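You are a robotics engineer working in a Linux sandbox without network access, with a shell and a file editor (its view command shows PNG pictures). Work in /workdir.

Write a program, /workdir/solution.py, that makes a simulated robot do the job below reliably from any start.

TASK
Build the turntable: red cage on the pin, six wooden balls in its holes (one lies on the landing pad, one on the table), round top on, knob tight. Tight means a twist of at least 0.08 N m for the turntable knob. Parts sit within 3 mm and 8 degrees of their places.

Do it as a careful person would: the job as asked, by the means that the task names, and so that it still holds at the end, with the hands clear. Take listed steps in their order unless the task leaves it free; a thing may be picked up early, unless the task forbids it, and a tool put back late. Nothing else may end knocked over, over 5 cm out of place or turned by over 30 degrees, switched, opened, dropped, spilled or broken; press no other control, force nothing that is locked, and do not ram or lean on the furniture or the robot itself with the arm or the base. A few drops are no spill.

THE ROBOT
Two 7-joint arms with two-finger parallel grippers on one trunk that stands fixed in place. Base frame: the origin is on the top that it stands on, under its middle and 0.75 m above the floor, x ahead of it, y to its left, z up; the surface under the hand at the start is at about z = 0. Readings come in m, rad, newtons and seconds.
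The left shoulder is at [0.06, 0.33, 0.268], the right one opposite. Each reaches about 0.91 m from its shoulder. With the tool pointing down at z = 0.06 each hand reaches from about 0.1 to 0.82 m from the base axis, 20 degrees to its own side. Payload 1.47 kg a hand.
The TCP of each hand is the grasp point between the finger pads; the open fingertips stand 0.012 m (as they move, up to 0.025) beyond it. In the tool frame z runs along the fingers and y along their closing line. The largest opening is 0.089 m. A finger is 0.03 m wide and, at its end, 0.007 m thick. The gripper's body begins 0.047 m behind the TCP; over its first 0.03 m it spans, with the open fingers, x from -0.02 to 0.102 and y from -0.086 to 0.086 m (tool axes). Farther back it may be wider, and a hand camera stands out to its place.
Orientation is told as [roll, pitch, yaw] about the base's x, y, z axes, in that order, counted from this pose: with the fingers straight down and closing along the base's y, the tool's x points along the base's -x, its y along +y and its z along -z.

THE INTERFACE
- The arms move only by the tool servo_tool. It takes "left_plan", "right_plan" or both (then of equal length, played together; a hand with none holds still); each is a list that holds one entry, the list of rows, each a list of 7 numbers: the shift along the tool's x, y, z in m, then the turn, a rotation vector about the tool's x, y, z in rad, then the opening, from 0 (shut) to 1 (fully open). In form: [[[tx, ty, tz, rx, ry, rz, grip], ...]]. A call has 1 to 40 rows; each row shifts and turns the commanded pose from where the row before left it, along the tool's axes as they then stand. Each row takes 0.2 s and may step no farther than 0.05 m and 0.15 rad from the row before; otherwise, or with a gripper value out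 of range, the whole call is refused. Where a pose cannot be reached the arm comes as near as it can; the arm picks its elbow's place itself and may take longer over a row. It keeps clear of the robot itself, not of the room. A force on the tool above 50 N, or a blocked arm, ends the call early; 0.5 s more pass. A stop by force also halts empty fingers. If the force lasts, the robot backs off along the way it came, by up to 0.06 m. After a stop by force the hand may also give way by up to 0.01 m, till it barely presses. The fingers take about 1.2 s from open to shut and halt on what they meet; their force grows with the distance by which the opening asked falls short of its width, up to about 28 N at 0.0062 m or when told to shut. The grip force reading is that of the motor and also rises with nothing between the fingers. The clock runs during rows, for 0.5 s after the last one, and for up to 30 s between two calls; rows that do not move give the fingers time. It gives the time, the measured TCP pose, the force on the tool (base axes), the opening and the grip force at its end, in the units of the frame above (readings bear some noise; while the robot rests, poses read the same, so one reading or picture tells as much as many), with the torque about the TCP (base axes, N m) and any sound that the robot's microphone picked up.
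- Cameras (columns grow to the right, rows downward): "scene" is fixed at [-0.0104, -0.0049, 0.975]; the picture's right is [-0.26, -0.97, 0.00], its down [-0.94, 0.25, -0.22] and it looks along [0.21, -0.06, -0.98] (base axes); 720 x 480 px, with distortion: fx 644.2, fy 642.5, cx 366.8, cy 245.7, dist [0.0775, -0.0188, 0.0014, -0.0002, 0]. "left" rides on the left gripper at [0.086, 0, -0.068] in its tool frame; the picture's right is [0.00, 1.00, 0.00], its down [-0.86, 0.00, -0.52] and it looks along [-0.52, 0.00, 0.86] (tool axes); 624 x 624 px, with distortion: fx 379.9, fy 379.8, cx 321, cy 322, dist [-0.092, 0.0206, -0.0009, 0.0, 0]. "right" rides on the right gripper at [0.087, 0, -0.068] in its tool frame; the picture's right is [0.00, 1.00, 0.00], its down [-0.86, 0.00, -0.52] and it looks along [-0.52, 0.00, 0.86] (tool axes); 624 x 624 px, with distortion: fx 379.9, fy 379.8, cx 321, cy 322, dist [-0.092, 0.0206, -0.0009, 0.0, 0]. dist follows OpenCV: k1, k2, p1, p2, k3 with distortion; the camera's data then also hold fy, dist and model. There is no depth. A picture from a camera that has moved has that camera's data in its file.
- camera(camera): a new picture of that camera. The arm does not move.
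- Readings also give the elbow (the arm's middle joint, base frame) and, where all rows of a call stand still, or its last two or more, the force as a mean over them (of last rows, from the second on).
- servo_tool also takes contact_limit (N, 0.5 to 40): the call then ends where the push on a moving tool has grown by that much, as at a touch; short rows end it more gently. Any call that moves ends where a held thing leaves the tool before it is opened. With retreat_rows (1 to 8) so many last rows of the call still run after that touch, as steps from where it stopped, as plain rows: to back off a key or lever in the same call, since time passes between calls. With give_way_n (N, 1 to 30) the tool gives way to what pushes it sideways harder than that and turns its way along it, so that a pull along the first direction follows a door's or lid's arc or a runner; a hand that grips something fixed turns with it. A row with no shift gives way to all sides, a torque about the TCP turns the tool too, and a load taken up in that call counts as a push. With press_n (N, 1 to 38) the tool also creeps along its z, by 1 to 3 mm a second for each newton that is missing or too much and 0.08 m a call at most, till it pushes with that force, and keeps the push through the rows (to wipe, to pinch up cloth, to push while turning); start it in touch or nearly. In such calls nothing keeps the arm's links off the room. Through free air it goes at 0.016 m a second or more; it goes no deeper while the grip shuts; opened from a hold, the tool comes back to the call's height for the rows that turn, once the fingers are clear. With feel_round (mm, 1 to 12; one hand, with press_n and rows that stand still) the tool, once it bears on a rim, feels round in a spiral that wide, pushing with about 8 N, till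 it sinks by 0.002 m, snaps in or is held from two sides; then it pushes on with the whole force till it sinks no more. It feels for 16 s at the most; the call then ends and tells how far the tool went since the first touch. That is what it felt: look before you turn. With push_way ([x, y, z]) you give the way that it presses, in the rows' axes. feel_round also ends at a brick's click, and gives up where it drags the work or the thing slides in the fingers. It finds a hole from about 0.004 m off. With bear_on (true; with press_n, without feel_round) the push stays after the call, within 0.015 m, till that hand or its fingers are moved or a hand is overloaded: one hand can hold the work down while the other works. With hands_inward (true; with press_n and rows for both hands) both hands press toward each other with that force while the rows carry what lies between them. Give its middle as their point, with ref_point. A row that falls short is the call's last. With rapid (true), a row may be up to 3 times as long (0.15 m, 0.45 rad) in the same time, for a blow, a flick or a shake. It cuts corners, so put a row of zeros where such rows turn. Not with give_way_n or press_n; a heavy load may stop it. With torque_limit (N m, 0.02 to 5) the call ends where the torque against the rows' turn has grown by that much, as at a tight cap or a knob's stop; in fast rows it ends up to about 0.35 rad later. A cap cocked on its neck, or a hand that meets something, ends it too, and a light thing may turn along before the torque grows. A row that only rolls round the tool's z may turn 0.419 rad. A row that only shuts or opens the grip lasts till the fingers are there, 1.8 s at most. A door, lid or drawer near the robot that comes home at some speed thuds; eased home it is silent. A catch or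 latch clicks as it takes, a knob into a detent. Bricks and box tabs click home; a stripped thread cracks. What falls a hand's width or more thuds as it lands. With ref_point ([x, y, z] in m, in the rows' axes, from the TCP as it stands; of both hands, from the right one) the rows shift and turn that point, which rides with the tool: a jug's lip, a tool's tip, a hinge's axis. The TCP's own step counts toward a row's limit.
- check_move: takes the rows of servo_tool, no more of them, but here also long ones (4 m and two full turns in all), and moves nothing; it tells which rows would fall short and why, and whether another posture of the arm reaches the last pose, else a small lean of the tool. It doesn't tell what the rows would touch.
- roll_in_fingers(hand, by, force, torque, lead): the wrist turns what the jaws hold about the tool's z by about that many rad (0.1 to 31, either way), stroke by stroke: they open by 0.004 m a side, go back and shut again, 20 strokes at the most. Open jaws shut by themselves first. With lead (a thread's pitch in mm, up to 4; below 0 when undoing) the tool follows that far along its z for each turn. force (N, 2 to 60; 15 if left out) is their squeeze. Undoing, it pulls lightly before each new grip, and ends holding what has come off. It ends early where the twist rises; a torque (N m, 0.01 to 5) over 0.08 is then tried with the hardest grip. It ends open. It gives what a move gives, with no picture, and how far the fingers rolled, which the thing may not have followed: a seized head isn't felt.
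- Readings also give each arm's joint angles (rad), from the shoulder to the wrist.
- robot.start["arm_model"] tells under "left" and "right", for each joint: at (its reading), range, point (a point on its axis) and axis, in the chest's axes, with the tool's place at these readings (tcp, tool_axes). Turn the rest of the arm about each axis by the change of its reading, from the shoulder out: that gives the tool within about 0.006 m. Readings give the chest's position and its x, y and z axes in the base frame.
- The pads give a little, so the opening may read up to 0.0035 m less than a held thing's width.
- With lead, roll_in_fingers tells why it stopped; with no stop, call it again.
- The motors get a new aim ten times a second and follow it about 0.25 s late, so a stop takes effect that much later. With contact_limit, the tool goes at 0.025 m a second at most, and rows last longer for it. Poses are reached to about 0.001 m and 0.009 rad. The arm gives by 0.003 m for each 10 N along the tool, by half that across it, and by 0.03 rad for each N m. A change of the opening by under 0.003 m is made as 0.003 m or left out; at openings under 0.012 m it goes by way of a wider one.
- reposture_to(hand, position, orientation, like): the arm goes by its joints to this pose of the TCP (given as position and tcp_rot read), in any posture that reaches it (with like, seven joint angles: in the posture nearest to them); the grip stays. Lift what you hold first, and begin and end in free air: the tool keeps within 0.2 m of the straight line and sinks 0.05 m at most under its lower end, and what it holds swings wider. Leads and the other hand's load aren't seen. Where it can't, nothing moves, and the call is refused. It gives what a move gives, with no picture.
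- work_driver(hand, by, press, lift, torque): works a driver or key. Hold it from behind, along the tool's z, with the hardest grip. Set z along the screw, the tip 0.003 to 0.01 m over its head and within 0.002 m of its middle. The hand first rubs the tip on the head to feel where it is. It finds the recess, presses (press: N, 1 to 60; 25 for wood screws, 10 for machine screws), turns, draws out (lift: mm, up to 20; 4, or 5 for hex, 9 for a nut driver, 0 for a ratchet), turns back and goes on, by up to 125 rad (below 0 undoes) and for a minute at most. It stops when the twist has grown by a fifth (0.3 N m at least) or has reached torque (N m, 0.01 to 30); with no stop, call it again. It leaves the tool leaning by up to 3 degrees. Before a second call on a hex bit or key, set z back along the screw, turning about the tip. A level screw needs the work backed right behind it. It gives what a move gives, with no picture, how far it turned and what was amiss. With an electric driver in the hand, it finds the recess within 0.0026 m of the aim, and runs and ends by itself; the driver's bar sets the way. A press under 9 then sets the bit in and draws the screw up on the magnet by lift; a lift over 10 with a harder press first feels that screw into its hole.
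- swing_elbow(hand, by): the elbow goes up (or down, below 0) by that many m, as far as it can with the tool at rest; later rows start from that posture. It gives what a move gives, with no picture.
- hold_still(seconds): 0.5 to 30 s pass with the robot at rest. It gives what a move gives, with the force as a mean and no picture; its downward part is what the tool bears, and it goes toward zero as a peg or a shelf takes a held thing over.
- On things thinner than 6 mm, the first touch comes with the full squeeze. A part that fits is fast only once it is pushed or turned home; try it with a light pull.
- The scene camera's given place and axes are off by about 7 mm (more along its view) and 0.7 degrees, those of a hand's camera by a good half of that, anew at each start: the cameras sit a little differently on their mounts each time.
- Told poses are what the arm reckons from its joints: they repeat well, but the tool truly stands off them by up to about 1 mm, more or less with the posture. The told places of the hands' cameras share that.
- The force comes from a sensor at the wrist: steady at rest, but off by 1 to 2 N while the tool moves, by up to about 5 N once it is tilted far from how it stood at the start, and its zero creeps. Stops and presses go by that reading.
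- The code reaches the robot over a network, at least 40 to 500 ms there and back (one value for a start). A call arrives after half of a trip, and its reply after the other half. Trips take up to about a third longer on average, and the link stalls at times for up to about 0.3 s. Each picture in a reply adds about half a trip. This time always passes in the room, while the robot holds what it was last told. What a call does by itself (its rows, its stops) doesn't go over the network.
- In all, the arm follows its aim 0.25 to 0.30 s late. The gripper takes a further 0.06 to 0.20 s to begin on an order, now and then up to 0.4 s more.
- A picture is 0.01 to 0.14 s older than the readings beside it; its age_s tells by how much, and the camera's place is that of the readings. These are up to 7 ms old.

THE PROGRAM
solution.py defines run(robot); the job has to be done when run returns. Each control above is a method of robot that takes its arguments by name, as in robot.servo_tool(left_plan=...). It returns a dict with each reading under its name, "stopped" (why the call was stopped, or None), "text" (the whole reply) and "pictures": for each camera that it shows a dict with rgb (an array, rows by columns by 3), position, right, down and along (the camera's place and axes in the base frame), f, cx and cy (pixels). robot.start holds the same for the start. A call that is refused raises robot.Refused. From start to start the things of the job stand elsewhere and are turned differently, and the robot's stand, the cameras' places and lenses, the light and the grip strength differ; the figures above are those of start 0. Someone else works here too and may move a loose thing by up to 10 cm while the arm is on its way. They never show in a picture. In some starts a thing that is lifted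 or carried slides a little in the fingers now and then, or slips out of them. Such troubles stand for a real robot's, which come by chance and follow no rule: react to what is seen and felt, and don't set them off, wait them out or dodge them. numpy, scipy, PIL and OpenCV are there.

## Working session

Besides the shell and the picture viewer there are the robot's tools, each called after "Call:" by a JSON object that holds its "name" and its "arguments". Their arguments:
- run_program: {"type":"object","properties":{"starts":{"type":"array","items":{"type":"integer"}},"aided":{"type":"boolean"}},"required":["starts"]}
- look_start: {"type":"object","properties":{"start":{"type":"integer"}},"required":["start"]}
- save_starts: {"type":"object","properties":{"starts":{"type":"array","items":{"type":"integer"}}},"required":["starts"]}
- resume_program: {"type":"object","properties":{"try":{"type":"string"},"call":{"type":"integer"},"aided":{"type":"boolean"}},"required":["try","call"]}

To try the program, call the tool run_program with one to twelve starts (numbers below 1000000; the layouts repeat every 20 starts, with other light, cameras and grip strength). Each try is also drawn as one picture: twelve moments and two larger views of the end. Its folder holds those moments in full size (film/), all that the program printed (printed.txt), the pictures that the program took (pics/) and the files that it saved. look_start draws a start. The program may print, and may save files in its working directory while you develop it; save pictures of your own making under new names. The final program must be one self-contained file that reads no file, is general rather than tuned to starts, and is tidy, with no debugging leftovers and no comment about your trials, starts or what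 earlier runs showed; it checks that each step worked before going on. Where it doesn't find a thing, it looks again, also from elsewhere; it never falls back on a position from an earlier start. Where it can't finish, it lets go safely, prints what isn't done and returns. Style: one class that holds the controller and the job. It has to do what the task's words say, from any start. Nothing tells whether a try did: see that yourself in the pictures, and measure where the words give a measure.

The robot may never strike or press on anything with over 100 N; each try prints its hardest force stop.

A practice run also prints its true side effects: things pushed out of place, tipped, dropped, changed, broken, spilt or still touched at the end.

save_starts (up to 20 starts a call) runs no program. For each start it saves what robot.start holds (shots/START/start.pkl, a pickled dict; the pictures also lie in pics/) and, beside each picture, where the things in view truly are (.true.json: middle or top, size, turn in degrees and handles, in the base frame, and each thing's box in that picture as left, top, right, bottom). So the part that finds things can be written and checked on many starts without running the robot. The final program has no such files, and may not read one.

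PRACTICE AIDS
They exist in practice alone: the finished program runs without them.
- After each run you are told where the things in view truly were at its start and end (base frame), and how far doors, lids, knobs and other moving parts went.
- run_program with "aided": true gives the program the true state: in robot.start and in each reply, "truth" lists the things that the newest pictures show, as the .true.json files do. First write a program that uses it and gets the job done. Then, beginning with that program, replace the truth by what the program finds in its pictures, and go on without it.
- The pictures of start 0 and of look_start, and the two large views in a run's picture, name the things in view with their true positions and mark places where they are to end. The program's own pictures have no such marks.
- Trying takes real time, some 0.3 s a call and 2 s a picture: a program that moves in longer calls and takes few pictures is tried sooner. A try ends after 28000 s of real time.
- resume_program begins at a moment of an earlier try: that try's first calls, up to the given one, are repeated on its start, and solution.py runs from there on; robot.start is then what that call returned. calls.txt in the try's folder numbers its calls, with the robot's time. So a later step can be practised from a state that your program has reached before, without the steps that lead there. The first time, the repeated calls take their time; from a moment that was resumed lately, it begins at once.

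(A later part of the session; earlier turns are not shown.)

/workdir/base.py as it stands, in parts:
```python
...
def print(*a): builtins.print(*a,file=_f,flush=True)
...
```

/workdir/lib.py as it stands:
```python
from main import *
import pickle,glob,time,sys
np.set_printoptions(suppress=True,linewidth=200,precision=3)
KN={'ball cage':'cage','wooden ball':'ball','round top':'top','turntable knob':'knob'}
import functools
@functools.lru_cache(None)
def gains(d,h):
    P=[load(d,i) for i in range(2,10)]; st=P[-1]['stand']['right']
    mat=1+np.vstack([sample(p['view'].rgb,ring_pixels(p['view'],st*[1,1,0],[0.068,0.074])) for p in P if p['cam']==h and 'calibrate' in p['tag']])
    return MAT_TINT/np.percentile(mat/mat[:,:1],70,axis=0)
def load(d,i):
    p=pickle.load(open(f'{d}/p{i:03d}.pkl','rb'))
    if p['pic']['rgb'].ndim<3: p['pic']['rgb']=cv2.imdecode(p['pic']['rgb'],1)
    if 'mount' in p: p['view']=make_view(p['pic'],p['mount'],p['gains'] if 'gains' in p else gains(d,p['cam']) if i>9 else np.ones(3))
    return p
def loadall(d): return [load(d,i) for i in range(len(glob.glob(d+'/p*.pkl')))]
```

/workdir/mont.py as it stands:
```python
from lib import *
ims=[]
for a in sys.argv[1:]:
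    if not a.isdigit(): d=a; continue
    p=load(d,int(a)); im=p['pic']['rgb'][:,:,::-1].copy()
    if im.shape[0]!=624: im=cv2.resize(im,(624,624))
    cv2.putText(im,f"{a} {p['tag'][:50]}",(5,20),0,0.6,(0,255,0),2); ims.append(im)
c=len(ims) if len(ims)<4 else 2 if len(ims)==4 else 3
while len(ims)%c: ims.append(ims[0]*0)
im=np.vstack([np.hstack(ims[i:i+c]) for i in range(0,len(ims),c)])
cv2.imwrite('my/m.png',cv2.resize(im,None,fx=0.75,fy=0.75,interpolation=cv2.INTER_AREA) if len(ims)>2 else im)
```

```bash
cd /workdir && cat dev.py; tail -30 runs/021_start518/log.txt | cut -c1-260
```

```text
# ---------------- development wrapper ----------------
import pickle, builtins, time as _time, traceback, inspect as _inspect
_f = open("log.txt", "w")
def log(*a): builtins.print(*a, file=_f, flush=True)
np.set_printoptions(suppress=True, precision=4, linewidth=200)
_KN={'ball cage':'cage','wooden ball':'ball','round top':'top','turntable knob':'knob'}
def _chain(): return '<'.join(f.function for f in _inspect.stack(0)[2:12] if f.function not in('call','wrap','<lambda>','<listcomp>','build','run','move','shift') and f.filename==_inspect.stack(0)[0].filename)
DROPS=[]
_rng=np.random.default_rng()
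class Spy:
    def __init__(s, robot): s.r=robot; s.start=robot.start; s.Refused=robot.Refused; s.n=0; s.calls=0; s.truth=None; s.b=None; s.last=robot.start; s.known={}
    def __getattr__(s, name):
        def call(**kw):
            if name=='servo_tool' and _chain().startswith('carry') and s.b.held.kind in DROPS:
                key=[k for k in kw if 'plan' in k][0]; rows=kw[key][0]; DROPS.remove(s.b.held.kind)
                k=_rng.integers(3,max(4,len(rows)-2)); w=(PARTS[s.b.held.kind].width+0.012)/WIDEST
                log('   DROP',s.b.held.kind,'row',k,'of',len(rows))
                s.r.servo_tool(**{key:[rows[:k]+[q[:6]+[w] for q in rows[k:k+2]]]}); s.calls+=1
                r=dict(s.r.servo_tool(**{key:[[[0]*7]]})); r['stopped']='test drop'
            else: r=getattr(s.r,name)(**kw)
            s.calls+=1
            if name=='camera':
                c=kw['camera']; d={k:v for k,v in s.last.items() if k not in('pictures','arm_model')}
                pic=dict(r['pictures'][c]); pic['rgb']=cv2.imencode('.png',np.asarray(pic['rgb'],np.uint8))[1]
                d.update(pic=pic,cam=c,tag=_chain(),truth=r.get('truth'),mount=s.b.mount.get(c,np.zeros(6)).copy(),gains=s.b.gains[c].copy(),stand=dict(s.b.stand)); s.truth=r.get('truth')
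                pickle.dump(d,open('p%03d.pkl'%s.n,'wb')); log('#%d'%s.calls,'pic',s.n,c,d['tag']); s.n+=1
                for t in s.truth or []:
                    if t['name'] in _KN:
                        k=s.known.setdefault(t['name'],[]); c=np.array(t['centre'])
                        if all(np.linalg.norm(c-q)>0.0025 for q in k): k.append(c); log('      TRUTH',t['name'],t['centre'],t['yaw'],t['tilt'])
            elif name=='check_move':
                if 'would fall short' in r['text']: log('#%d'%s.calls,'CHECKFAIL',_chain(),r['text'][:300].replace('\n',' | '))
            else:
                s.last=r; h=kw.get('hand') or ('left' if 'left_plan' in kw else 'right')
                ex={k:v for k,v in r.items() if not k.startswith(('left_','right_','chest','left j','right j','stopped')) and k not in('text','truth','pictures','time')}
                log('#%d'%s.calls,'t=%.1f'%r['time'],h[0],r[h+'_position'],r[h+'_tcp_rot'],'F',r[h+'_wrist_force'],'Tz',r[h+'_ft_torque'][2],'w',r[h+'_width'],r[h+'_finger_force'],'j7',r[h+'_joint angles'][6],_chain().split('<')[:3],{k:v for k,v in kw.items() if 'plan' not in k and k!='push_way'} or '',('STOP '+r['stopped'][:200]) if r['stopped'] else '',ex or '')
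            return r
        return call
def _err(spy,kind,state):
    c=[t for t in spy.truth or [] if _KN.get(t['name'])==kind]
    if not c: return ''
    t=min(c,key=lambda t:np.linalg.norm(t['centre']-state[:3]))
    return 'err %s tilt %s'%(np.round((state[:3]+0.003*(kind=='top')*axis_of(state)-t['centre'])*1000,1),t['tilt'])
def run(robot):
    global measure
    spy=Spy(robot); b=spy.b=TurntableBuilder(spy)
    def hook(name,after):
        f=getattr(b,name)
        def wrap(*a,**k):
            r=f(*a,**k); after(r,*a); return r
        setattr(b,name,wrap)
    def spotted(r,hand,kind,target,distance,*a):
        log('   SPOT',kind,target[:3],distance,'pics',spy.n-2,spy.n-1)
        for s in r: log('     SEEN',kind,distance,s.state,'%.2f'%s.clarity,_err(spy,kind,s.state))
    hook('spot',spotted)
    hook('calibrate',lambda r,h,*a: log('   CAL',r,h,b.mount[h],b.stand.get(h),b.gains[h]))
    hook('still_held',lambda r: r or log('   LOST!'))
    hook('seated',lambda r,k: log('   SEATED',k,bool(r),b.stand['left'],empty_holes(r.views,r.state) if r and k=='cage' else ''))
    hook('plan_grasp',lambda r,h,k,*a: log('   PLAN',h,k,r and 'cost %.2f yaw %.2f lean %.2f'%(r.cost,yaw_of(h,r.pose),r.lean)))
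    hook('grasp',lambda r,h,k,*a: log('   GRASP',k,r))
    def carried(r,*a):
        if not r: return
        p,R=b.pose(b.held.hand); log('   HELD',b.held.kind,'slid',np.round((b.held.point-hold_point(b.held.kind,b.held.lean,-0.02*b.held.lean))*1000,1),np.round(np.degrees((R@b.held.axis)[:2]),1),_err(spy,b.held.kind,upright(p+R@b.held.point)))
    hook('carry',carried)
    t=_time.process_time()
    try: b.build()
    except Exception: log(traceback.format_exc()); print(traceback.format_exc()[-600:])
    log('END cpu',_time.process_time()-t,'pics',spy.n,'calls',spy.calls)
   PLAN left ball cost 0.06 yaw 0.00 lean 0.00
#228 t=369.1 l [0.2611, -0.0863, 0.2498] [0.0, 0.002, -0.002] F [0.0, 0.0, -0.5] Tz 0.02 w 0.0328 0.0 j7 -2.03 ['grasp', 'fetch', 'load_balls']   
#229 t=377.3 l [0.2612, -0.0857, 0.0736] [0.002, 0.003, -0.002] F [0.2, -0.1, -0.4] Tz 0.0 w 0.0328 0.0 j7 -1.979 ['grasp', 'fetch', 'load_balls'] {'contact_limit': 4}  
#230 pic 58 left snap<grasp<fetch<load_balls
#231 t=381.0 l [0.2614, -0.0869, 0.0351] [0.0, 0.002, -0.002] F [0.1, 0.1, -0.5] Tz 0.02 w 0.0328 0.1 j7 -1.951 ['steer', 'grasp', 'fetch'] {'contact_limit': 4}  
#232 t=382.6 l [0.2614, -0.0859, 0.0345] [0.003, 0.003, -0.002] F [0.0, 2.7, -0.2] Tz 0.01 w 0.0187 27.6 j7 -1.951 ['grip', 'grasp', 'fetch']   
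   GRASP ball True
#234 t=389.1 l [0.2679, -0.2236, 0.0944] [-0.002, 0.003, 1.794] F [0.1, 0.2, -0.4] Tz 0.01 w 0.0187 27.9 j7 -0.096 ['carry', 'drop_in', 'load_balls']   
#235 pic 59 left snap<carry<drop_in<load_balls
   HELD ball slid [-0.6  0.3  0.6] [ 0. -0.] 
#236 t=390.9 l [0.2675, -0.2252, 0.0855] [-0.002, 0.003, 1.794] F [0.1, 0.1, -0.4] Tz 0.01 w 0.0187 27.5 j7 -0.094 ['steer', 'drop_in', 'load_balls'] {'contact_limit': 4}  
#237 t=392.5 l [0.2676, -0.2247, 0.0754] [-0.002, 0.002, 1.794] F [0.2, 0.1, -0.4] Tz 0.01 w 0.0187 28.0 j7 -0.093 ['steer', 'drop_in', 'load_balls'] {'contact_limit': 4}  
#238 t=393.6 l [0.2676, -0.2247, 0.0756] [-0.002, 0.002, 1.794] F [0.2, 0.1, -0.3] Tz 0.01 w 0.0254 0.1 j7 -0.093 ['grip', 'release', 'drop_in']   
#239 t=395.0 l [0.2681, -0.2245, 0.1355] [-0.002, 0.003, 1.794] F [-0.2, -0.2, -0.6] Tz 0.01 w 0.0254 0.1 j7 -0.098 ['release', 'drop_in', 'load_balls']   
#241 t=400.6 l [0.2661, -0.1547, 0.1725] [0.002, -0.298, -0.505] F [-0.1, 0.1, -0.7] Tz 0.0 w 0.0889 0.0 j7 -2.143 ['look', 'spot', 'seated']   
#242 t=401.9 l [0.2667, -0.1551, 0.1729] [0.002, -0.298, -0.505] F [-0.1, 0.2, -0.7] Tz 0.0 w 0.0889 0.2 j7 -2.182 ['raise_elbow', 'look', 'spot'] {'hand': 'left', 'position': [0.266324725737286, -0.15490576155688388, 0.17264053810850263], 'like': [1.264101693
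#243 pic 60 left snap<look<spot<seated<load_balls
#245 t=404.3 l [0.2338, -0.2146, 0.1721] [0.002, -0.298, -0.505] F [-0.2, 0.2, -0.7] Tz 0.01 w 0.0889 0.0 j7 -2.091 ['look', 'spot', 'seated']   
#246 pic 61 left snap<look<spot<seated<load_balls
   SPOT cage [ 0.2599 -0.1902  0.0476] 0.2 pics 60 61
     SEEN cage 0.2 [ 0.2603 -0.1904  0.0475  0.0107  0.0035 -0.306 ] 0.40 
#248 t=409.8 l [0.2253, -0.1816, 0.1727] [0.0, -0.302, 0.997] F [-0.2, 0.0, -0.7] Tz 0.0 w 0.0889 0.0 j7 -0.735 ['look', 'spot', 'seated']   
#249 pic 62 left snap<look<spot<seated<load_balls
#251 t=412.1 l [0.2824, -0.2177, 0.1725] [0.0, -0.302, 0.995] F [0.1, 0.1, -0.6] Tz 0.01 w 0.0889 0.0 j7 -0.845 ['look', 'spot', 'seated']   
#252 pic 63 left snap<look<spot<seated<load_balls
   SPOT cage [ 0.2599 -0.1902  0.0476] 0.2 pics 62 63
     SEEN cage 0.2 [ 0.2599 -0.1896  0.0467  0.0026  0.0118 -0.3049] 0.50 
   SEATED cage False [ 0.2599 -0.1902  0.0386] 
#253 t=417.6 l [0.3007, 0.2401, 0.2999] [0.002, 0.001, 0.14] F [-0.2, -0.3, -0.7] Tz 0.01 w 0.0889 0.1 j7 -2.197 ['park']   
END cpu 40.144664074999994 pics 64 calls 253
```

```bash
cd /workdir && grep "SEEN cage" runs/021_start518/log.txt; grep -h "CAL" runs/021*/log.txt; python3 mont.py runs/021_start518 60 61 62 63; grep -n "CHECKFAIL" runs/021_start517/log.txt | head -3 | cut -c1-420; grep -n "CHECKFAIL" runs/021_start519/log.txt | head -3 | cut -c1-420
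```

```text
     SEEN cage 0.38 [ 0.2587  0.0475  0.0134 -0.0496  0.0162 -0.2984] 0.73 
     SEEN cage 0.32 [ 0.2597  0.0482  0.0133  0.0121  0.0007 -0.301 ] 0.86 
     SEEN cage 0.2 [ 0.2603 -0.1904  0.0468  0.0086  0.0078 -0.3073] 0.65 
     SEEN cage 0.2 [ 0.2602 -0.1905  0.0472  0.0093  0.0085 -0.3072] 0.65 
     SEEN cage 0.2 [ 0.2605 -0.1906  0.0475  0.0097  0.0085 -0.3068] 0.58 
     SEEN cage 0.2 [ 0.2604 -0.1907  0.0473  0.0106  0.0063 -0.306 ] 0.52 
     SEEN cage 0.2 [ 0.26   -0.1904  0.0473  0.0088  0.0054 -0.3054] 0.53 
     SEEN cage 0.2 [ 0.2602 -0.1906  0.0474  0.0125  0.0045 -0.3067] 0.49 
     SEEN cage 0.2 [ 0.2599 -0.19    0.0468  0.0088  0.0167 -0.3019] 0.58 
     SEEN cage 0.2 [ 0.2603 -0.1902  0.0474  0.0136  0.0036 -0.3083] 0.45 
     SEEN cage 0.2 [ 0.2594 -0.1901  0.0471  0.0071  0.0162 -0.3039] 0.61 
     SEEN cage 0.2 [ 0.2603 -0.1904  0.0475  0.0107  0.0035 -0.306 ] 0.40 
     SEEN cage 0.2 [ 0.2599 -0.1896  0.0467  0.0026  0.0118 -0.3049] 0.50 
   CAL True right [ 0.0008 -0.0077 -0.0056 -0.0087  0.0061 -0.0009] [ 0.2599 -0.19    0.0388] [1.     1.0115 1.0144]
   CAL True left [-0.0018  0.0029 -0.0007  0.0053 -0.0048  0.0008] [ 0.2599 -0.1908  0.0389] [1.     1.019  0.9999]
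   CAL True right [ 0.002   0.0026 -0.0062 -0.0024 -0.0034  0.0035] [ 0.3097 -0.1398  0.039 ] [1.     0.9839 0.9229]
   CAL True left [ 0.0029  0.0011  0.0066 -0.0002 -0.0009  0.0014] [ 0.3109 -0.141   0.0387] [1.     1.0557 1.028 ]
   CAL True right [ 0.0004  0.0009 -0.0008  0.0051  0.002   0.0031] [ 0.3094 -0.1394  0.0389] [1.     1.0748 1.0838]
   CAL True left [-0.0007  0.0057 -0.0051 -0.0068  0.0061  0.0006] [ 0.3092 -0.1402  0.0384] [1.     1.0396 1.0076]
   CAL True right [ 0.0056 -0.0007 -0.0048 -0.0037 -0.0015 -0.0058] [ 0.2614 -0.1894  0.0376] [1.     1.0471 1.0419]
   CAL True left [-0.0019 -0.0011 -0.0003  0.0032  0.0001 -0.    ] [ 0.2597 -0.1891  0.038 ] [1.     1.0252 0.9923]
   CAL True right [-0.001  -0.0034  0.0001  0.0079  0.0033 -0.0074] [ 0.2595 -0.1398  0.039 ] [1.     1.0435 1.0893]
   CAL True left [-0.0004 -0.0003  0.0004 -0.0032  0.0056 -0.0132] [ 0.2589 -0.1409  0.0396] [1.     1.0491 1.0853]
   CAL True right [ 0.0023  0.0024 -0.0009  0.0023  0.0015  0.0037] [ 0.2096 -0.1913  0.0398] [1.     1.0288 1.0116]
   CAL True left [ 0.0018  0.0019  0.0056  0.0052  0.0102 -0.0085] [ 0.2102 -0.1894  0.038 ] [1.    1.019 1.016]
   CAL True right [-0.0048  0.0026  0.0046 -0.0034  0.0067  0.0022] [ 0.2605 -0.1909  0.0386] [1.     1.0301 0.9568]
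   CAL True left [ 0.0026  0.0014  0.001   0.006   0.0109 -0.0054] [ 0.2598 -0.1898  0.0386] [1.     0.9897 0.901 ]
   CAL True right [-0.0004  0.0025 -0.0075 -0.008  -0.005   0.0063] [ 0.2096 -0.2404  0.0386] [1.     1.0055 0.9226]
   CAL True left [-0.0016 -0.0082  0.0009 -0.0048 -0.0075  0.0005] [ 0.211  -0.239   0.0394] [1.     1.0386 1.0119]
103:#99 CHECKFAIL choose<look<spot<seated<load_balls left hand would fall short: row 1 (row 1: the arm would meet the other arm; short by 0.012 m and 0.0 rad; another posture of the arm reaches the last pose)
104:#100 CHECKFAIL choose<look<spot<seated<load_balls left hand would fall short: row 1 (row 1: the arm would meet the other arm; short by 0.012 m and 0.0 rad; another posture of the arm reaches the last pose)
105:#101 CHECKFAIL choose<look<spot<seated<load_balls left hand would fall short: row 1, 2 (row 1: the arm would meet the other arm; short by 0.012 m and 0.0 rad; another posture of the arm reaches the last pose)
63:#69 CHECKFAIL choose<look<spot<seated<mount_disc<mount_cage left hand would fall short: row 3, 4, 5, 6, 7, 8, 9, 10, 11, 12 (row 3: the arm would meet the other arm; short by 0.002 m and 0.262 rad; another posture of the arm reaches the last pose)
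71:#75 CHECKFAIL choose<look<spot<seated<load_balls left hand would fall short: row 10, 11, 12, 13 (row 10: the arm would meet the other arm; short by 0.004 m and 0.419 rad; another posture of the arm reaches the last pose)
76:#81 CHECKFAIL choose<look<spot<seated<load_balls left hand would fall short: row 3, 4, 5, 6, 7, 8, 9, 10, 11, 12 (row 3: the arm would meet the other arm; short by 0.002 m and 0.262 rad; another posture of the arm reaches the last pose)
```

View /workdir/my/m.png

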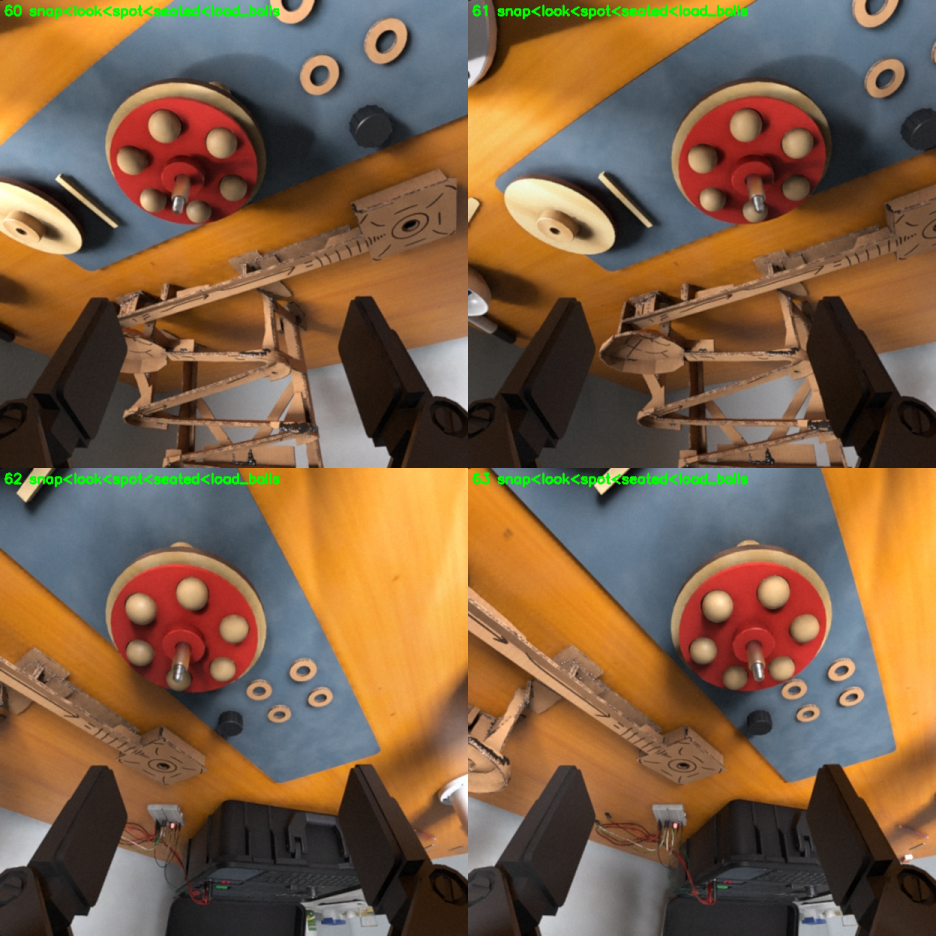

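```bash
cd /workdir && diff <(sed -n '/def seated/,/return None/p' main_v2.py) <(sed -n '/def seated/,/return None/p' main.py); for d in runs/01[3-9]* runs/02*; do echo -n "$(basename $d) "; grep "SEEN cage 0.2 " $d/log.txt | awk '{for(i=1;i<=NF;i++) if($i ~ /\]$/){printf "%s ", $(i+1); break}}'; echo; done | cut -c1-120
```

```text
7,8c7
<                 state, view = seen.state, seen.views[0]
<                 board = ring_pixels(view, np.r_[state[:2], self.stand["left"][2]], [0.053])
---
>                 state, board = seen.state, upright([*seen.state[:2], self.stand["left"][2]])
11c10
<                         and shows_floor(sample(view.rgb, board)).mean() < 0.3):
---
>                         and (gap(state, seat) < 0.004 or shows_board(seen.views, board))):
013_start19 0.76 0.78 0.76 0.70 0.68 0.66 0.64 
014_start0 0.86 0.85 0.84 0.78 0.74 0.69 0.63 0.61 
014_start17 0.85 0.85 0.82 0.77 0.73 0.71 0.66 0.63 
014_start19 0.82 0.81 0.79 0.76 0.72 0.69 0.64 
015_start100 0.84 0.81 0.79 0.74 0.72 0.69 0.60 0.61 
015_start102 0.80 0.80 0.79 0.75 0.69 0.65 0.62 0.60 
015_start109 0.82 0.82 0.79 0.76 0.72 0.67 0.64 0.60 
015_start117 0.79 0.81 0.79 0.75 0.71 0.66 0.64 0.61 
015_start119 0.82 0.81 0.80 0.77 0.71 0.68 0.65 0.60 
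016_start107 0.87 0.88 0.81 0.81 0.76 0.74 0.67 0.63 
016_start118 0.85 0.85 0.81 0.77 0.72 0.67 0.62 0.59 
016_start120 0.63 0.70 0.69 0.57 0.56 0.50 0.48 0.54 
016_start137 0.84 0.85 0.78 0.77 0.74 0.69 0.66 0.62 
017_start120 0.66 0.73 0.60 0.68 0.55 0.57 0.57 0.49 0.54 
017_start201 0.76 0.82 0.79 0.69 0.71 0.67 0.58 0.53 
017_start205 0.80 0.83 0.80 0.77 0.72 0.68 0.63 0.59 
017_start206 0.85 0.84 0.81 0.74 0.73 0.70 0.65 
017_start210 0.83 0.84 0.82 0.77 0.73 0.70 0.64 0.61 
017_start211 0.78 0.85 0.80 0.77 0.71 0.70 0.65 0.61 
017_start212 0.68 0.74 0.72 0.68 0.55 0.66 0.58 0.56 
017_start213 0.82 0.82 0.81 0.74 0.74 0.69 0.66 0.61 
018_start206 0.86 0.86 0.82 0.79 0.74 0.70 0.65 0.62 
018_start303 0.85 0.80 0.77 0.68 0.73 0.65 0.56 0.60 
018_start304 0.88 0.85 0.83 0.78 0.74 0.69 0.64 0.61 
018_start308 0.65 0.73 0.76 0.64 0.61 0.61 0.54 0.55 
018_start314 0.85 0.85 0.76 0.73 0.69 0.63 0.63 0.50 
018_start315 0.85 0.82 0.80 0.77 0.76 0.73 0.69 0.63 0.59 
018_start316 0.84 0.75 0.82 0.77 0.73 0.69 0.64 0.61 
018_start319 0.83 0.81 0.82 0.76 0.72 0.66 0.66 0.62 
019_start400 0.86 0.87 0.87 0.90 0.86 0.89 0.87 0.89 0.81 0.86 0.82 0.87 0.78 0.82 0.71 0.75 0.66 0.71 0.65 0.71 0.64 0.
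019_start401 0.84 0.82 0.79 0.75 0.75 0.72 0.68 0.63 0.60 0.43 
019_start403 0.83 0.80 0.87 0.86 0.85 0.81 0.82 0.79 0.75 0.69 0.67 
019_start409 0.86 0.87 0.86 0.87 0.85 0.81 0.78 0.76 0.70 0.66 0.62 0.62 0.62 0.61 0.62 
020_start402 0.57 0.91 0.87 0.86 0.81 0.76 0.76 0.74 0.71 0.64 
020_start405 0.82 0.81 0.81 0.83 0.79 0.75 0.72 0.69 
020_start411 0.83 0.84 0.83 0.83 0.81 0.78 0.74 0.69 0.63 0.62 0.56 0.56 
020_start417 0.96 0.82 0.72 0.72 0.72 0.70 0.71 0.70 0.66 0.64 0.61 0.61 0.60 0.61 
021_start500 0.87 0.88 0.85 0.80 0.74 0.70 0.67 0.63 
021_start502 0.77 0.77 0.75 0.72 0.69 0.67 0.62 0.59 
021_start506 0.83 0.82 0.81 0.76 0.75 0.68 0.63 0.61 
021_start507 0.87 0.87 0.81 0.77 0.74 0.68 0.66 0.63 
021_start513 0.86 0.85 0.73 0.78 0.71 0.67 0.67 0.56 
021_start517 0.87 0.81 
021_start518 0.65 0.65 0.58 0.52 0.53 0.49 0.58 0.45 0.61 0.40 0.50 
021_start519 0.83 0.85 0.82 
```

```bash
cd /workdir && sed -n 85,112p runs/021_start517/log.txt | cut -c1-250; echo; sed -n 56,66p runs/021_start519/log.txt | cut -c1-250; grep -n "CHECKFAIL" runs/021_start519/log.txt | cut -c1-14 | tr '\n' ' '
```

```text
#84 t=131.5 l [0.2504, 0.1191, 0.2429] [-0.002, 0.218, -0.001] F [0.2, 0.4, 0.3] Tz 0.01 w 0.0888 0.1 j7 -2.321 ['look', 'spot', 'sightings']   
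#85 pic 23 left snap<look<spot<sightings<fetch<load_balls
   SPOT ball [0.2093 0.173  0.0091] 0.32 pics 22 23
     SEEN ball 0.32 [0.2106 0.1735 0.0094 0.     0.     0.    ] 0.64 
   PLAN left ball cost 0.14 yaw 0.00 lean 0.07
#87 t=136.0 l [0.2099, 0.1747, 0.2503] [-0.002, 0.066, 0.0] F [0.1, 0.5, 0.1] Tz 0.0 w 0.0328 0.1 j7 -2.236 ['grasp', 'fetch', 'load_balls']   
#88 t=144.2 l [0.2079, 0.1748, 0.0699] [0.0, 0.068, -0.002] F [0.0, 0.5, 0.4] Tz 0.0 w 0.0328 0.1 j7 -2.258 ['grasp', 'fetch', 'load_balls'] {'contact_limit': 4}  
#89 pic 24 left snap<grasp<fetch<load_balls
#90 t=147.9 l [0.2121, 0.1737, 0.0312] [0.0, 0.068, -0.002] F [-0.1, 0.4, 0.0] Tz 0.0 w 0.0328 0.0 j7 -2.286 ['steer', 'grasp', 'fetch'] {'contact_limit': 4}  
#91 t=149.4 l [0.212, 0.1737, 0.0311] [0.0, 0.068, -0.002] F [0.1, 0.2, -0.1] Tz 0.0 w 0.0188 22.9 j7 -2.286 ['grip', 'grasp', 'fetch']   
   GRASP ball True
#93 t=155.0 l [0.1764, -0.1914, 0.0953] [0.002, 0.066, 0.053] F [0.0, 0.4, 0.1] Tz 0.0 w 0.0188 23.2 j7 -1.815 ['carry', 'drop_in', 'load_balls']   
#94 pic 25 left snap<carry<drop_in<load_balls
   HELD ball slid [0.7 0.8 1.4] [0. 0.] 
#95 t=156.9 l [0.1765, -0.1927, 0.0863] [0.002, 0.066, 0.054] F [-0.1, 0.3, 0.2] Tz 0.0 w 0.0188 22.8 j7 -1.815 ['steer', 'drop_in', 'load_balls'] {'contact_limit': 4}  
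#96 t=158.5 l [0.1774, -0.1923, 0.0763] [0.002, 0.066, 0.053] F [-0.2, 0.3, 0.2] Tz 0.0 w 0.0188 23.1 j7 -1.819 ['steer', 'drop_in', 'load_balls'] {'contact_limit': 4}  
#97 t=159.8 l [0.1774, -0.1923, 0.0764] [0.002, 0.066, 0.054] F [-0.1, 0.4, 0.2] Tz -0.01 w 0.0256 0.0 j7 -1.819 ['grip', 'release', 'drop_in']   
#98 t=161.0 l [0.177, -0.1925, 0.1279] [0.0, 0.066, 0.052] F [0.0, 0.5, 0.2] Tz 0.0 w 0.0256 0.0 j7 -1.803 ['release', 'drop_in', 'load_balls']   {'left hand out of reach, approached as far as the arm can': 'row 2 (row 2: the arm would meet the other
#99 CHECKFAIL choose<look<spot<seated<load_balls left hand would fall short: row 1 (row 1: the arm would meet the other arm; short by 0.012 m and 0.0 rad; another posture of the arm reaches the last pose)
#100 CHECKFAIL choose<look<spot<seated<load_balls left hand would fall short: row 1 (row 1: the arm would meet the other arm; short by 0.012 m and 0.0 rad; another posture of the arm reaches the last pose)
#101 CHECKFAIL choose<look<spot<seated<load_balls left hand would fall short: row 1, 2 (row 1: the arm would meet the other arm; short by 0.012 m and 0.0 rad; another posture of the arm reaches the last pose)
#102 CHECKFAIL choose<look<spot<seated<load_balls left hand would fall short: row 1 (row 1: the arm would meet the other arm; short by 0.012 m and 0.0 rad; another posture of the arm reaches the last pose)
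#103 CHECKFAIL choose<look<spot<seated<load_balls left hand would fall short: row 1 (row 1: the arm would meet the other arm; short by 0.012 m and 0.0 rad; another posture of the arm reaches the last pose)
#104 CHECKFAIL choose<look<spot<seated<load_balls left hand would fall short: row 1 (row 1: the arm would meet the other arm; short by 0.012 m and 0.0 rad; another posture of the arm reaches the last pose)
#105 CHECKFAIL choose<look<spot<seated<load_balls left hand would fall short: row 1, 2 (row 1: the arm would meet the other arm; short by 0.012 m and 0.0 rad; another posture of the arm reaches the last pose)
#106 CHECKFAIL choose<look<spot<seated<load_balls left hand would fall short: row 1 (row 1: the arm would meet the other arm; short by 0.012 m and 0.0 rad; another posture of the arm reaches the last pose)
#107 CHECKFAIL choose<look<spot<seated<load_balls left hand would fall short: row 1, 2 (row 1: the arm would meet the other arm; short by 0.012 m and 0.0 rad; another posture of the arm reaches the last pose)
#108 CHECKFAIL choose<look<spot<seated<load_balls left hand would fall short: row 1 (row 1: the arm would meet the other arm; short by 0.012 m and 0.0 rad; another posture of the arm reaches the last pose)

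#61 t=110.9 l [0.2108, -0.2391, 0.1297] [-0.002, 0.074, -0.171] F [-0.3, 0.2, -0.4] Tz 0.0 w 0.0279 27.2 j7 -2.059 ['steer', 'lower_on_pin', 'mount_disc'] {'contact_limit': 4}  
#62 t=119.1 l [0.2104, -0.2397, 0.0768] [-0.002, 0.072, -0.171] F [0.0, 0.2, 0.4] Tz 0.0 w 0.0279 28.0 j7 -2.059 ['lower_on_pin', 'mount_disc', 'mount_cage'] {'contact_limit': 3} STOP stopped in row 38 (left hand): the force on the tool changed by as
#63 t=120.0 l [0.2104, -0.2396, 0.0768] [0.0, 0.072, -0.171] F [0.0, 0.3, 0.3] Tz 0.0 w 0.0279 28.0 j7 -2.059 ['grip', 'still_held', 'lower_on_pin']   
#64 t=121.3 l [0.2103, -0.2396, 0.0767] [0.0, 0.073, -0.171] F [-0.2, 0.3, -0.2] Tz 0.0 w 0.0345 0.1 j7 -2.059 ['grip', 'release', 'mount_disc']   
#65 t=122.6 l [0.2102, -0.2395, 0.1375] [-0.002, 0.072, -0.171] F [-0.4, 0.2, 0.0] Tz -0.01 w 0.0345 0.1 j7 -2.046 ['release', 'mount_disc', 'mount_cage']   
#67 t=125.5 l [0.2215, -0.2055, 0.1733] [0.004, -0.298, -0.614] F [1.6, 0.7, -0.5] Tz -0.05 w 0.0885 0.1 j7 -2.204 ['look', 'spot', 'seated']   
#68 pic 16 left snap<look<spot<seated<mount_disc<mount_cage
#69 CHECKFAIL choose<look<spot<seated<mount_disc<mount_cage left hand would fall short: row 3, 4, 5, 6, 7, 8, 9, 10, 11, 12 (row 3: the arm would meet the other arm; short by 0.002 m and 0.262 rad; another posture of the arm reaches the last pose)
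#71 t=134.8 l [0.2253, -0.1936, 0.1731] [-0.004, -0.3, -1.966] F [0.4, 1.8, -1.0] Tz 0.03 w 0.0885 0.1 j7 2.042 ['look', 'spot', 'seated']   
#72 t=136.5 l [0.181, -0.2201, 0.1736] [0.004, -0.3, -1.835] F [0.6, 2.0, -0.8] Tz 0.01 w 0.0885 0.0 j7 2.32 ['look', 'spot', 'seated']   
#73 t=138.1 l [0.181, -0.2192, 0.1731] [-0.002, -0.302, -1.834] F [0.9, 1.7, -1.0] Tz -0.01 w 0.0885 0.1 j7 2.442 ['raise_elbow', 'look', 'spot'] {'hand': 'left', 'position': [0.1811220536585308, -0.21910552775030398, 0.17339116477078453], 'like': [1
63:#69 CHECKFA 71:#75 CHECKFA 76:#81 CHECKFA 121:#116 CHECK 153:#142 CHECK 154:#143 CHECK 155:#144 CHECK 156:#145 CHECK 157:#146 CHECK 158:#147 CHECK 159:#148 CHECK 160:#149 CHECK 161:#150 CHECK 162:#151 CHECK 163:#152 CHECK 164:#153 CHECK 165:#154 CHECK 166:#155 CHECK 167:#156 CHECK 168:#157 CHECK 169:#158 CHECK 170:#159 CHECK 171:#160 CHECK 172:#161 CHECK 173:#162 CHECK 174:#163 CHECK 175:#164 CHECK 176:#165 CHECK 177:#166 CHECK 178:#167 CHECK 180:#168 CHECK 181:#169 CHECK 182:#170 CHECK 183:#171 CHECK 184:#172 CHECK 185:#173 CHECK 186:#174 CHECK 187:#175 CHECK 188:#176 CHECK 189:#177 CHECK 190:#178 CHECK 191:#179 CHECK 192:#180 CHECK 193:#181 CHECK 194:#182 CHECK 195:#183 CHECK 196:#184 CHECK 197:#185 CHECK 198:#186 CHECK 199:#187 CHECK 200:#188 CHECK 201:#189 CHECK 
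```

```bash
cd /workdir && sed -n 140,158p runs/021_start519/log.txt | cut -c1-330; echo; sed -n 66,82p runs/021_start519/log.txt | cut -c1-230; python3 - <<'E'
import pickle
d=pickle.load(open('/workdir/runs/021_start517/p025.pkl','rb'))
print({k:v for k,v in d.items() if k.startswith('right')})
d=pickle.load(open('/workdir/runs/021_start519/p025.pkl','rb'))
print({k:v for k,v in d.items() if k.startswith('right')})
E
ls runs/021_start517 | grep -v pkl; ls runs/021_start517/film
```

```text
#130 t=249.4 l [0.1624, -0.1344, 0.2498] [-0.002, 0.003, 0.002] F [-0.3, 0.1, 0.0] Tz -0.01 w 0.0336 0.1 j7 -1.789 ['grasp', 'fetch', 'load_balls']   
#131 t=257.3 l [0.1624, -0.1345, 0.0798] [-0.002, 0.003, 0.002] F [0.1, 0.2, 0.2] Tz 0.0 w 0.0336 0.1 j7 -1.754 ['grasp', 'fetch', 'load_balls'] {'contact_limit': 4}  
#132 pic 30 left snap<grasp<fetch<load_balls
#133 t=261.2 l [0.1632, -0.1347, 0.0355] [0.0, 0.002, 0.002] F [0.0, 0.2, -0.1] Tz 0.0 w 0.0336 0.0 j7 -1.756 ['steer', 'grasp', 'fetch'] {'contact_limit': 4}  
#134 t=262.7 l [0.1632, -0.1351, 0.0359] [-0.002, 0.002, 0.0] F [0.1, -0.9, 0.4] Tz 0.0 w 0.0189 27.9 j7 -1.756 ['grip', 'grasp', 'fetch']   
   GRASP ball True
#136 t=266.0 l [0.1784, -0.2275, 0.0953] [0.002, -0.002, -0.067] F [-0.2, 0.0, 0.2] Tz 0.01 w 0.0189 27.6 j7 -1.803 ['carry', 'drop_in', 'load_balls']   
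#137 pic 31 left snap<carry<drop_in<load_balls
   HELD ball slid [-0.6  0.1 -1.7] [-0. -0.] 
#138 t=267.8 l [0.177, -0.229, 0.0857] [0.002, -0.002, -0.067] F [0.2, -0.1, -0.1] Tz 0.0 w 0.0189 27.8 j7 -1.798 ['steer', 'drop_in', 'load_balls'] {'contact_limit': 4}  
#139 t=269.3 l [0.1766, -0.2281, 0.0756] [0.002, -0.002, -0.065] F [0.2, 0.2, 0.2] Tz 0.0 w 0.0189 27.3 j7 -1.794 ['steer', 'drop_in', 'load_balls'] {'contact_limit': 4}  
#140 t=270.6 l [0.1766, -0.2281, 0.0756] [0.002, -0.002, -0.065] F [0.0, 0.2, 0.1] Tz 0.0 w 0.0261 0.0 j7 -1.794 ['grip', 'release', 'drop_in']   
#141 t=271.7 l [0.1768, -0.2279, 0.1236] [0.002, -0.002, -0.067] F [0.2, 0.2, 0.2] Tz 0.0 w 0.0261 0.1 j7 -1.799 ['release', 'drop_in', 'load_balls']   {'left hand out of reach, approached as far as the arm can': 'row 2 (row 2: the arm would meet the other arm; short by 0.012 m and 0.0 rad)'}
#142 CHECKFAIL choose<look<spot<seated<load_balls left hand would fall short: row 1, 2 (row 1: the arm would meet the other arm; short by 0.015 m and 0.0 rad; another posture of the arm reaches the last pose)
#143 CHECKFAIL choose<look<spot<seated<load_balls left hand would fall short: row 1, 2 (row 1: the arm would meet the other arm; short by 0.015 m and 0.0 rad; another posture of the arm reaches the last pose)
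#144 CHECKFAIL choose<look<spot<seated<load_balls left hand would fall short: row 1, 2, 3, 4, 5 (row 1: the arm would meet the other arm; short by 0.015 m and 0.0 rad; another posture of the arm reaches the last pose)
#145 CHECKFAIL choose<look<spot<seated<load_balls left hand would fall short: row 1, 2 (row 1: the arm would meet the other arm; short by 0.015 m and 0.0 rad; another posture of the arm reaches the last pose)
#146 CHECKFAIL choose<look<spot<seated<load_balls left hand would fall short: row 1, 2 (row 1: the arm would meet the other arm; short by 0.015 m and 0.0 rad; another posture of the arm reaches the last pose)
#147 CHECKFAIL choose<look<spot<seated<load_balls left hand would fall short: row 1, 2 (row 1: the arm would meet the other arm; short by 0.015 m and 0.0 rad; another posture of the arm reaches the last pose)

#73 t=138.1 l [0.181, -0.2192, 0.1731] [-0.002, -0.302, -1.834] F [0.9, 1.7, -1.0] Tz -0.01 w 0.0885 0.1 j7 2.442 ['raise_elbow', 'look', 'spot'] {'hand': 'left', 'position': [0.1811220536585308, -0.21910552775030398, 0.1733911647
#74 pic 17 left snap<look<spot<seated<mount_disc<mount_cage
   SPOT cage [ 0.211  -0.239   0.0484] 0.2 pics 16 17
     SEEN cage 0.2 [ 0.2105 -0.2389  0.0478  0.0041 -0.0001 -0.3153] 0.83 
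   SEATED cage True [ 0.211  -0.239   0.0394] [-0.3153  0.7319  1.7791  2.8263  3.8735  4.9207]
#75 CHECKFAIL choose<look<spot<seated<load_balls left hand would fall short: row 10, 11, 12, 13 (row 10: the arm would meet the other arm; short by 0.004 m and 0.419 rad; another posture of the arm reaches the last pose)
#77 t=148.3 l [0.2246, -0.1919, 0.1737] [0.002, -0.304, -0.351] F [1.4, 0.5, -0.1] Tz -0.03 w 0.0885 0.1 j7 -1.806 ['look', 'spot', 'seated']   
#78 t=150.0 l [0.2211, -0.2049, 0.173] [0.005, -0.302, -0.613] F [1.5, 0.7, -0.3] Tz -0.05 w 0.0885 0.1 j7 -2.075 ['look', 'spot', 'seated']   
#79 t=151.4 l [0.2217, -0.2048, 0.1737] [0.004, -0.299, -0.613] F [1.7, 0.8, -0.3] Tz -0.06 w 0.0885 0.0 j7 -2.192 ['raise_elbow', 'look', 'spot'] {'hand': 'left', 'position': [0.22110136538836017, -0.2045669862860457, 0.173391164
#80 pic 18 left snap<look<spot<seated<load_balls
#81 CHECKFAIL choose<look<spot<seated<load_balls left hand would fall short: row 3, 4, 5, 6, 7, 8, 9, 10, 11, 12 (row 3: the arm would meet the other arm; short by 0.002 m and 0.262 rad; another posture of the arm reaches the last
#83 t=160.9 l [0.225, -0.1921, 0.174] [-0.003, -0.3, -1.963] F [0.6, 1.7, -0.8] Tz 0.0 w 0.0885 0.1 j7 2.077 ['look', 'spot', 'seated']   
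#84 t=162.6 l [0.1816, -0.219, 0.1735] [-0.004, -0.3, -1.839] F [0.9, 1.5, -0.8] Tz -0.01 w 0.0885 0.1 j7 2.34 ['look', 'spot', 'seated']   
#85 t=164.0 l [0.1811, -0.2189, 0.1735] [-0.002, -0.298, -1.835] F [0.5, 2.0, -1.1] Tz 0.01 w 0.0885 0.1 j7 2.445 ['raise_elbow', 'look', 'spot'] {'hand': 'left', 'position': [0.18109369681146525, -0.21910186394641173, 0.173391164
#86 pic 19 left snap<look<spot<seated<load_balls
   SPOT cage [ 0.211  -0.239   0.0484] 0.2 pics 18 19
     SEEN cage 0.2 [ 0.2106 -0.2391  0.0478  0.0043  0.0009 -0.3151] 0.85 
{'right_position': [0.2703, -0.5498, 0.33], 'right_tcp_rot': [-0.003, -0.002, -1.309], 'right_wrist_force': [0.0, 0.0, -0.2], 'right_ft_torque': [0.0, 0.0, 0.01], 'right_width': 0.0888, 'right_finger_force': 0.0, 'right_joint angles': [-0.124, -0.695, -0.471, 2.271, -0.298, 1.515, -2.311], 'right_elbow': [-0.0928, -0.335, 0.5229]}
{'right_position': [0.2699, -0.5503, 0.3299], 'right_tcp_rot': [-0.002, 0.002, -1.309], 'right_wrist_force': [0.3, -0.2, 0.1], 'right_ft_torque': [0.02, 0.04, -0.01], 'right_width': 0.0888, 'right_finger_force': 0.1, 'right_joint angles': [0.059, -0.764, -0.581, 2.262, -0.389, 1.559, -2.208], 'right_elbow': [-0.109, -0.369, 0.51]}
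calls.txt
film
film.png
log.txt
pics
printed.txt
solution.py
00_0s.png
01_13s.png
02_23s.png
03_44s.png
04_60s.png
05_75s.png
06_88s.png
07_104s.png
08_118s.png
09_144s.png
10_163s.png
11_179s.png
```

```bash
cd /workdir && grep -n "TRAVEL" main_v2.py; sed -n '/def routes/,/def raise_elbow/p' main_v2.py; grep -h "out of reach" runs/0[12]*/log.txt | sed "s/.*t=[0-9.]* //; s/F \[.*j7//" | cut -c1-260 | tail -30
```

```text
36:TRAVEL_HEIGHT, CLEAR_HEIGHT = 0.125, 0.27
548:        start, end = ((np.r_[position[:2], max(position[2], TRAVEL_HEIGHT)], axes)
    def routes(self, hand, pose):
        """The ways to a pose: up, across above the work, and down. Near the other arm, a wide
        turn is made where the camera has room for it."""
        start, end = ((np.r_[position[:2], max(position[2], TRAVEL_HEIGHT)], axes)
                      for position, axes in (self.aim[hand], pose))
        yield start, end, pose
        post, middle = SHOULDERS[OTHER[hand]], (start[0] + end[0]) / 2
        if abs(yaw_of(hand, start) - yaw_of(hand, end)) > 0.5:
            for room, height in ((0.215, middle[2]), (0.32, CLEAR_HEIGHT)):
                via = np.r_[post[:2] + unit((middle - post)[:2]) * max(room, gap(middle, post)), height]
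                yield start, (via, start[1]), (via, end[1]), end, pose

    def raise_elbow(self, hand):
l [0.2966, -0.1743, 0.1721] [0.0, -0.3, -0.004]  -1.902 [''] {'hand': 'left', 'by': 0.2}  {'left hand out of reach, approached as far as the arm can': 'row 1'}
l [0.2099, -0.1393, 0.1701] [0.0, 0.197, 0.199]  -1.93 [''] {'hand': 'left', 'by': 0.2}  {'left hand out of reach, approached as far as the arm can': 'row 1'}
l [0.1751, -0.236, 0.1286] [-0.001, 0.002, -0.141]  -1.864 ['release', 'drop_in', 'load_balls']   {'left hand out of reach, approached as far as the arm can': 'row 2 (row 2: the arm would meet the other arm; short by 0.007 m and 0.0 rad)'}
l [0.1985, -0.2071, 0.1723] [0.007, -0.288, -0.04]  -1.66 ['park']   {'left hand out of reach, approached as far as the arm can': 'row 1 (row 1: the arm would meet the other arm; short by 0.032 m and 0.0 rad)'}
l [0.1755, -0.2294, 0.128] [-0.005, -0.005, -0.058]  -1.761 ['release', 'drop_in', 'load_balls']   {'left hand out of reach, approached as far as the arm can': 'row 2 (row 2: the arm would meet the other arm; short by 0.007 m and 0.0 rad)'}
l [0.1834, -0.2639, 0.1222] [0.002, -0.002, -2.403]  2.199 ['release', 'drop_in', 'load_balls']   {'left hand out of reach, approached as far as the arm can': 'row 2 (row 2: the arm would meet the other arm; short by 0.014 m and 0.0 rad)'}
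l [0.1877, -0.3785, 0.2291] [-0.032, 0.241, 0.517]  -1.264 ['grasp', 'fetch', 'mount_disc']   {'left hand out of reach, approached as far as the arm can': 'row 5 (row 5: the arm is stretched; short by 0.01 m and 0.0 rad)', 'stops so far': '1, the hardest at 58
l [0.187, -0.3775, 0.2325] [-0.033, 0.241, 0.517]  -1.258 ['park', 'choose', 'look']   {'left hand out of reach, approached as far as the arm can': 'row 1 (row 1: the arm is stretched; short by 0.017 m and 0.0 rad)', 'stops so far': '1, the hardest at 58 N'}
r [0.5638, -0.3318, 0.275] [-0.003, 0.218, -0.543]  -2.269 ['look', 'spot', 'sightings']   {'right hand out of reach, approached as far as the arm can': 'row 37 (row 37: the arm would meet the other arm; short by 0.002 m and 0.07 rad)', 'stops so far': '9, the
r [0.2075, 0.1446, 0.3076] [0.0, 0.218, 0.162]  -2.157 ['park']   {'right hand out of reach, approached as far as the arm can': 'row 2 (row 2: the arm would meet the other arm; short by 0.035 m and 0.07 rad)', 'stops so far': '10, the hardest at 63 N'}
l [0.2114, -0.2741, 0.0919] [0.003, -0.002, 1.864]  0.106 ['release', 'drop_in', 'load_balls']   {'left hand out of reach, approached as far as the arm can': 'row 1 (row 1: the arm would meet the other arm; short by 0.011 m and 0.0 rad)'}
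l [-0.0526, 0.2915, 0.272] [-0.001, 0.201, -1.759]  -2.429 ['park', 'choose', 'look']   {'left hand out of reach, approached as far as the arm can': "row 3 (row 3: the arm would meet the robot's body; short by 0.012 m and 0.07 rad)", 'stops so far': 1}
l [0.1874, -0.2172, 0.1927] [-0.005, -0.299, -0.413]  -1.897 ['park', 'choose', 'look']   {'left hand out of reach, approached as far as the arm can': 'row 1 (row 1: the arm would meet the other arm; short by 0.012 m and 0.0 rad)'}
l [0.1815, -0.2099, 0.1288] [0.002, 0.002, -2.579]  1.737 ['release', 'drop_in', 'load_balls']   {'left hand out of reach, approached as far as the arm can': 'row 2 (row 2: the arm would meet the other arm; short by 0.005 m and 0.0 rad)'}
l [0.1753, -0.2267, 0.1264] [0.0, 0.0, -0.138]  -1.894 ['release', 'drop_in', 'load_balls']   {'left hand out of reach, approached as far as the arm can': 'row 2 (row 2: the arm would meet the other arm; short by 0.01 m and 0.0 rad)'}
l [0.3347, -0.2281, 0.2699] [0.175, 0.093, 0.204]  -1.841 ['grasp', 'fetch', 'mount_disc']   {'left hand out of reach, approached as far as the arm can': 'row 5 (row 5: the arm is stretched; short by 0.004 m and 0.07 rad)'}
l [0.3163, -0.2289, 0.2178] [0.319, -0.003, 0.058]  -1.939 ['grasp', 'fetch', 'mount_disc'] {'contact_limit': 4}  {'left hand out of reach, approached as far as the arm can': 'row 12 (row 12: the arm is stretched; short by 0.005 m and 0.017 rad)'}
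l [0.2867, -0.2151, 0.0728] [0.675, -0.187, -0.316]  -1.913 ['steer', 'grasp', 'fetch'] {'contact_limit': 4}  {'left hand out of reach, approached as far as the arm can': 'row 39 (row 39: the arm would meet the other arm; short by 0.003 m and 0.017 rad)'}
l [0.2853, -0.2133, 0.2145] [0.675, -0.188, -0.318]  -2.178 ['grasp', 'fetch', 'mount_disc']   {'left hand out of reach, approached as far as the arm can': 'row 5 (row 5: the arm is stretched; short by 0.023 m and 0.0 rad)'}
l [0.3041, -0.2159, 0.2559] [0.293, -0.112, 0.564]  -1.445 ['grasp', 'fetch', 'mount_disc']   {'left hand out of reach, approached as far as the arm can': 'row 8 (row 8: the arm is stretched; short by 0.008 m and 0.087 rad)'}
l [0.054, -0.1142, 0.2395] [0.003, -0.209, 1.396]  -0.126 ['grasp', 'fetch', 'load_balls'] {'contact_limit': 4}  {'left hand out of reach, approached as far as the arm can': 'row 3 (row 3: the arm would meet the other arm; short by 0.004 m and 0.0 rad)'}
l [0.0541, -0.1142, 0.2396] [0.003, -0.209, 1.396]  -0.126 ['steer', 'grasp', 'fetch'] {'contact_limit': 4}  {'left hand out of reach, approached as far as the arm can': 'row 1 (row 1: the arm would meet the other arm; short by 0.004 m and 0.0 rad)'}
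l [0.054, -0.1142, 0.2396] [0.003, -0.209, 1.396]  -0.126 ['steer', 'grasp', 'fetch'] {'contact_limit': 4}  {'left hand out of reach, approached as far as the arm can': 'row 1 (row 1: the arm would meet the other arm; short by 0.004 m and 0.0 rad)'}
l [0.177, -0.1925, 0.1279] [0.0, 0.066, 0.052]  -1.803 ['release', 'drop_in', 'load_balls']   {'left hand out of reach, approached as far as the arm can': 'row 2 (row 2: the arm would meet the other arm; short by 0.009 m and 0.0 rad)'}
l [0.1769, -0.1925, 0.1274] [0.002, 0.066, 0.054]  -1.803 ['park']   {'left hand out of reach, approached as far as the arm can': 'row 1 (row 1: the arm would meet the other arm; short by 0.03 m and 0.0 rad)'}
l [0.1768, -0.2279, 0.1236] [0.002, -0.002, -0.067]  -1.799 ['release', 'drop_in', 'load_balls']   {'left hand out of reach, approached as far as the arm can': 'row 2 (row 2: the arm would meet the other arm; short by 0.012 m and 0.0 rad)'}
l [0.1766, -0.2279, 0.1243] [0.002, -0.002, -0.067]  -1.799 ['park']   {'left hand out of reach, approached as far as the arm can': 'row 1 (row 1: the arm would meet the other arm; short by 0.029 m and 0.0 rad)'}
l [0.1766, -0.2278, 0.1242] [0.002, -0.002, -0.067]  -1.799 ['park']   {'left hand out of reach, approached as far as the arm can': 'row 1 (row 1: the arm would meet the other arm; short by 0.035 m and 0.0 rad)'}
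```

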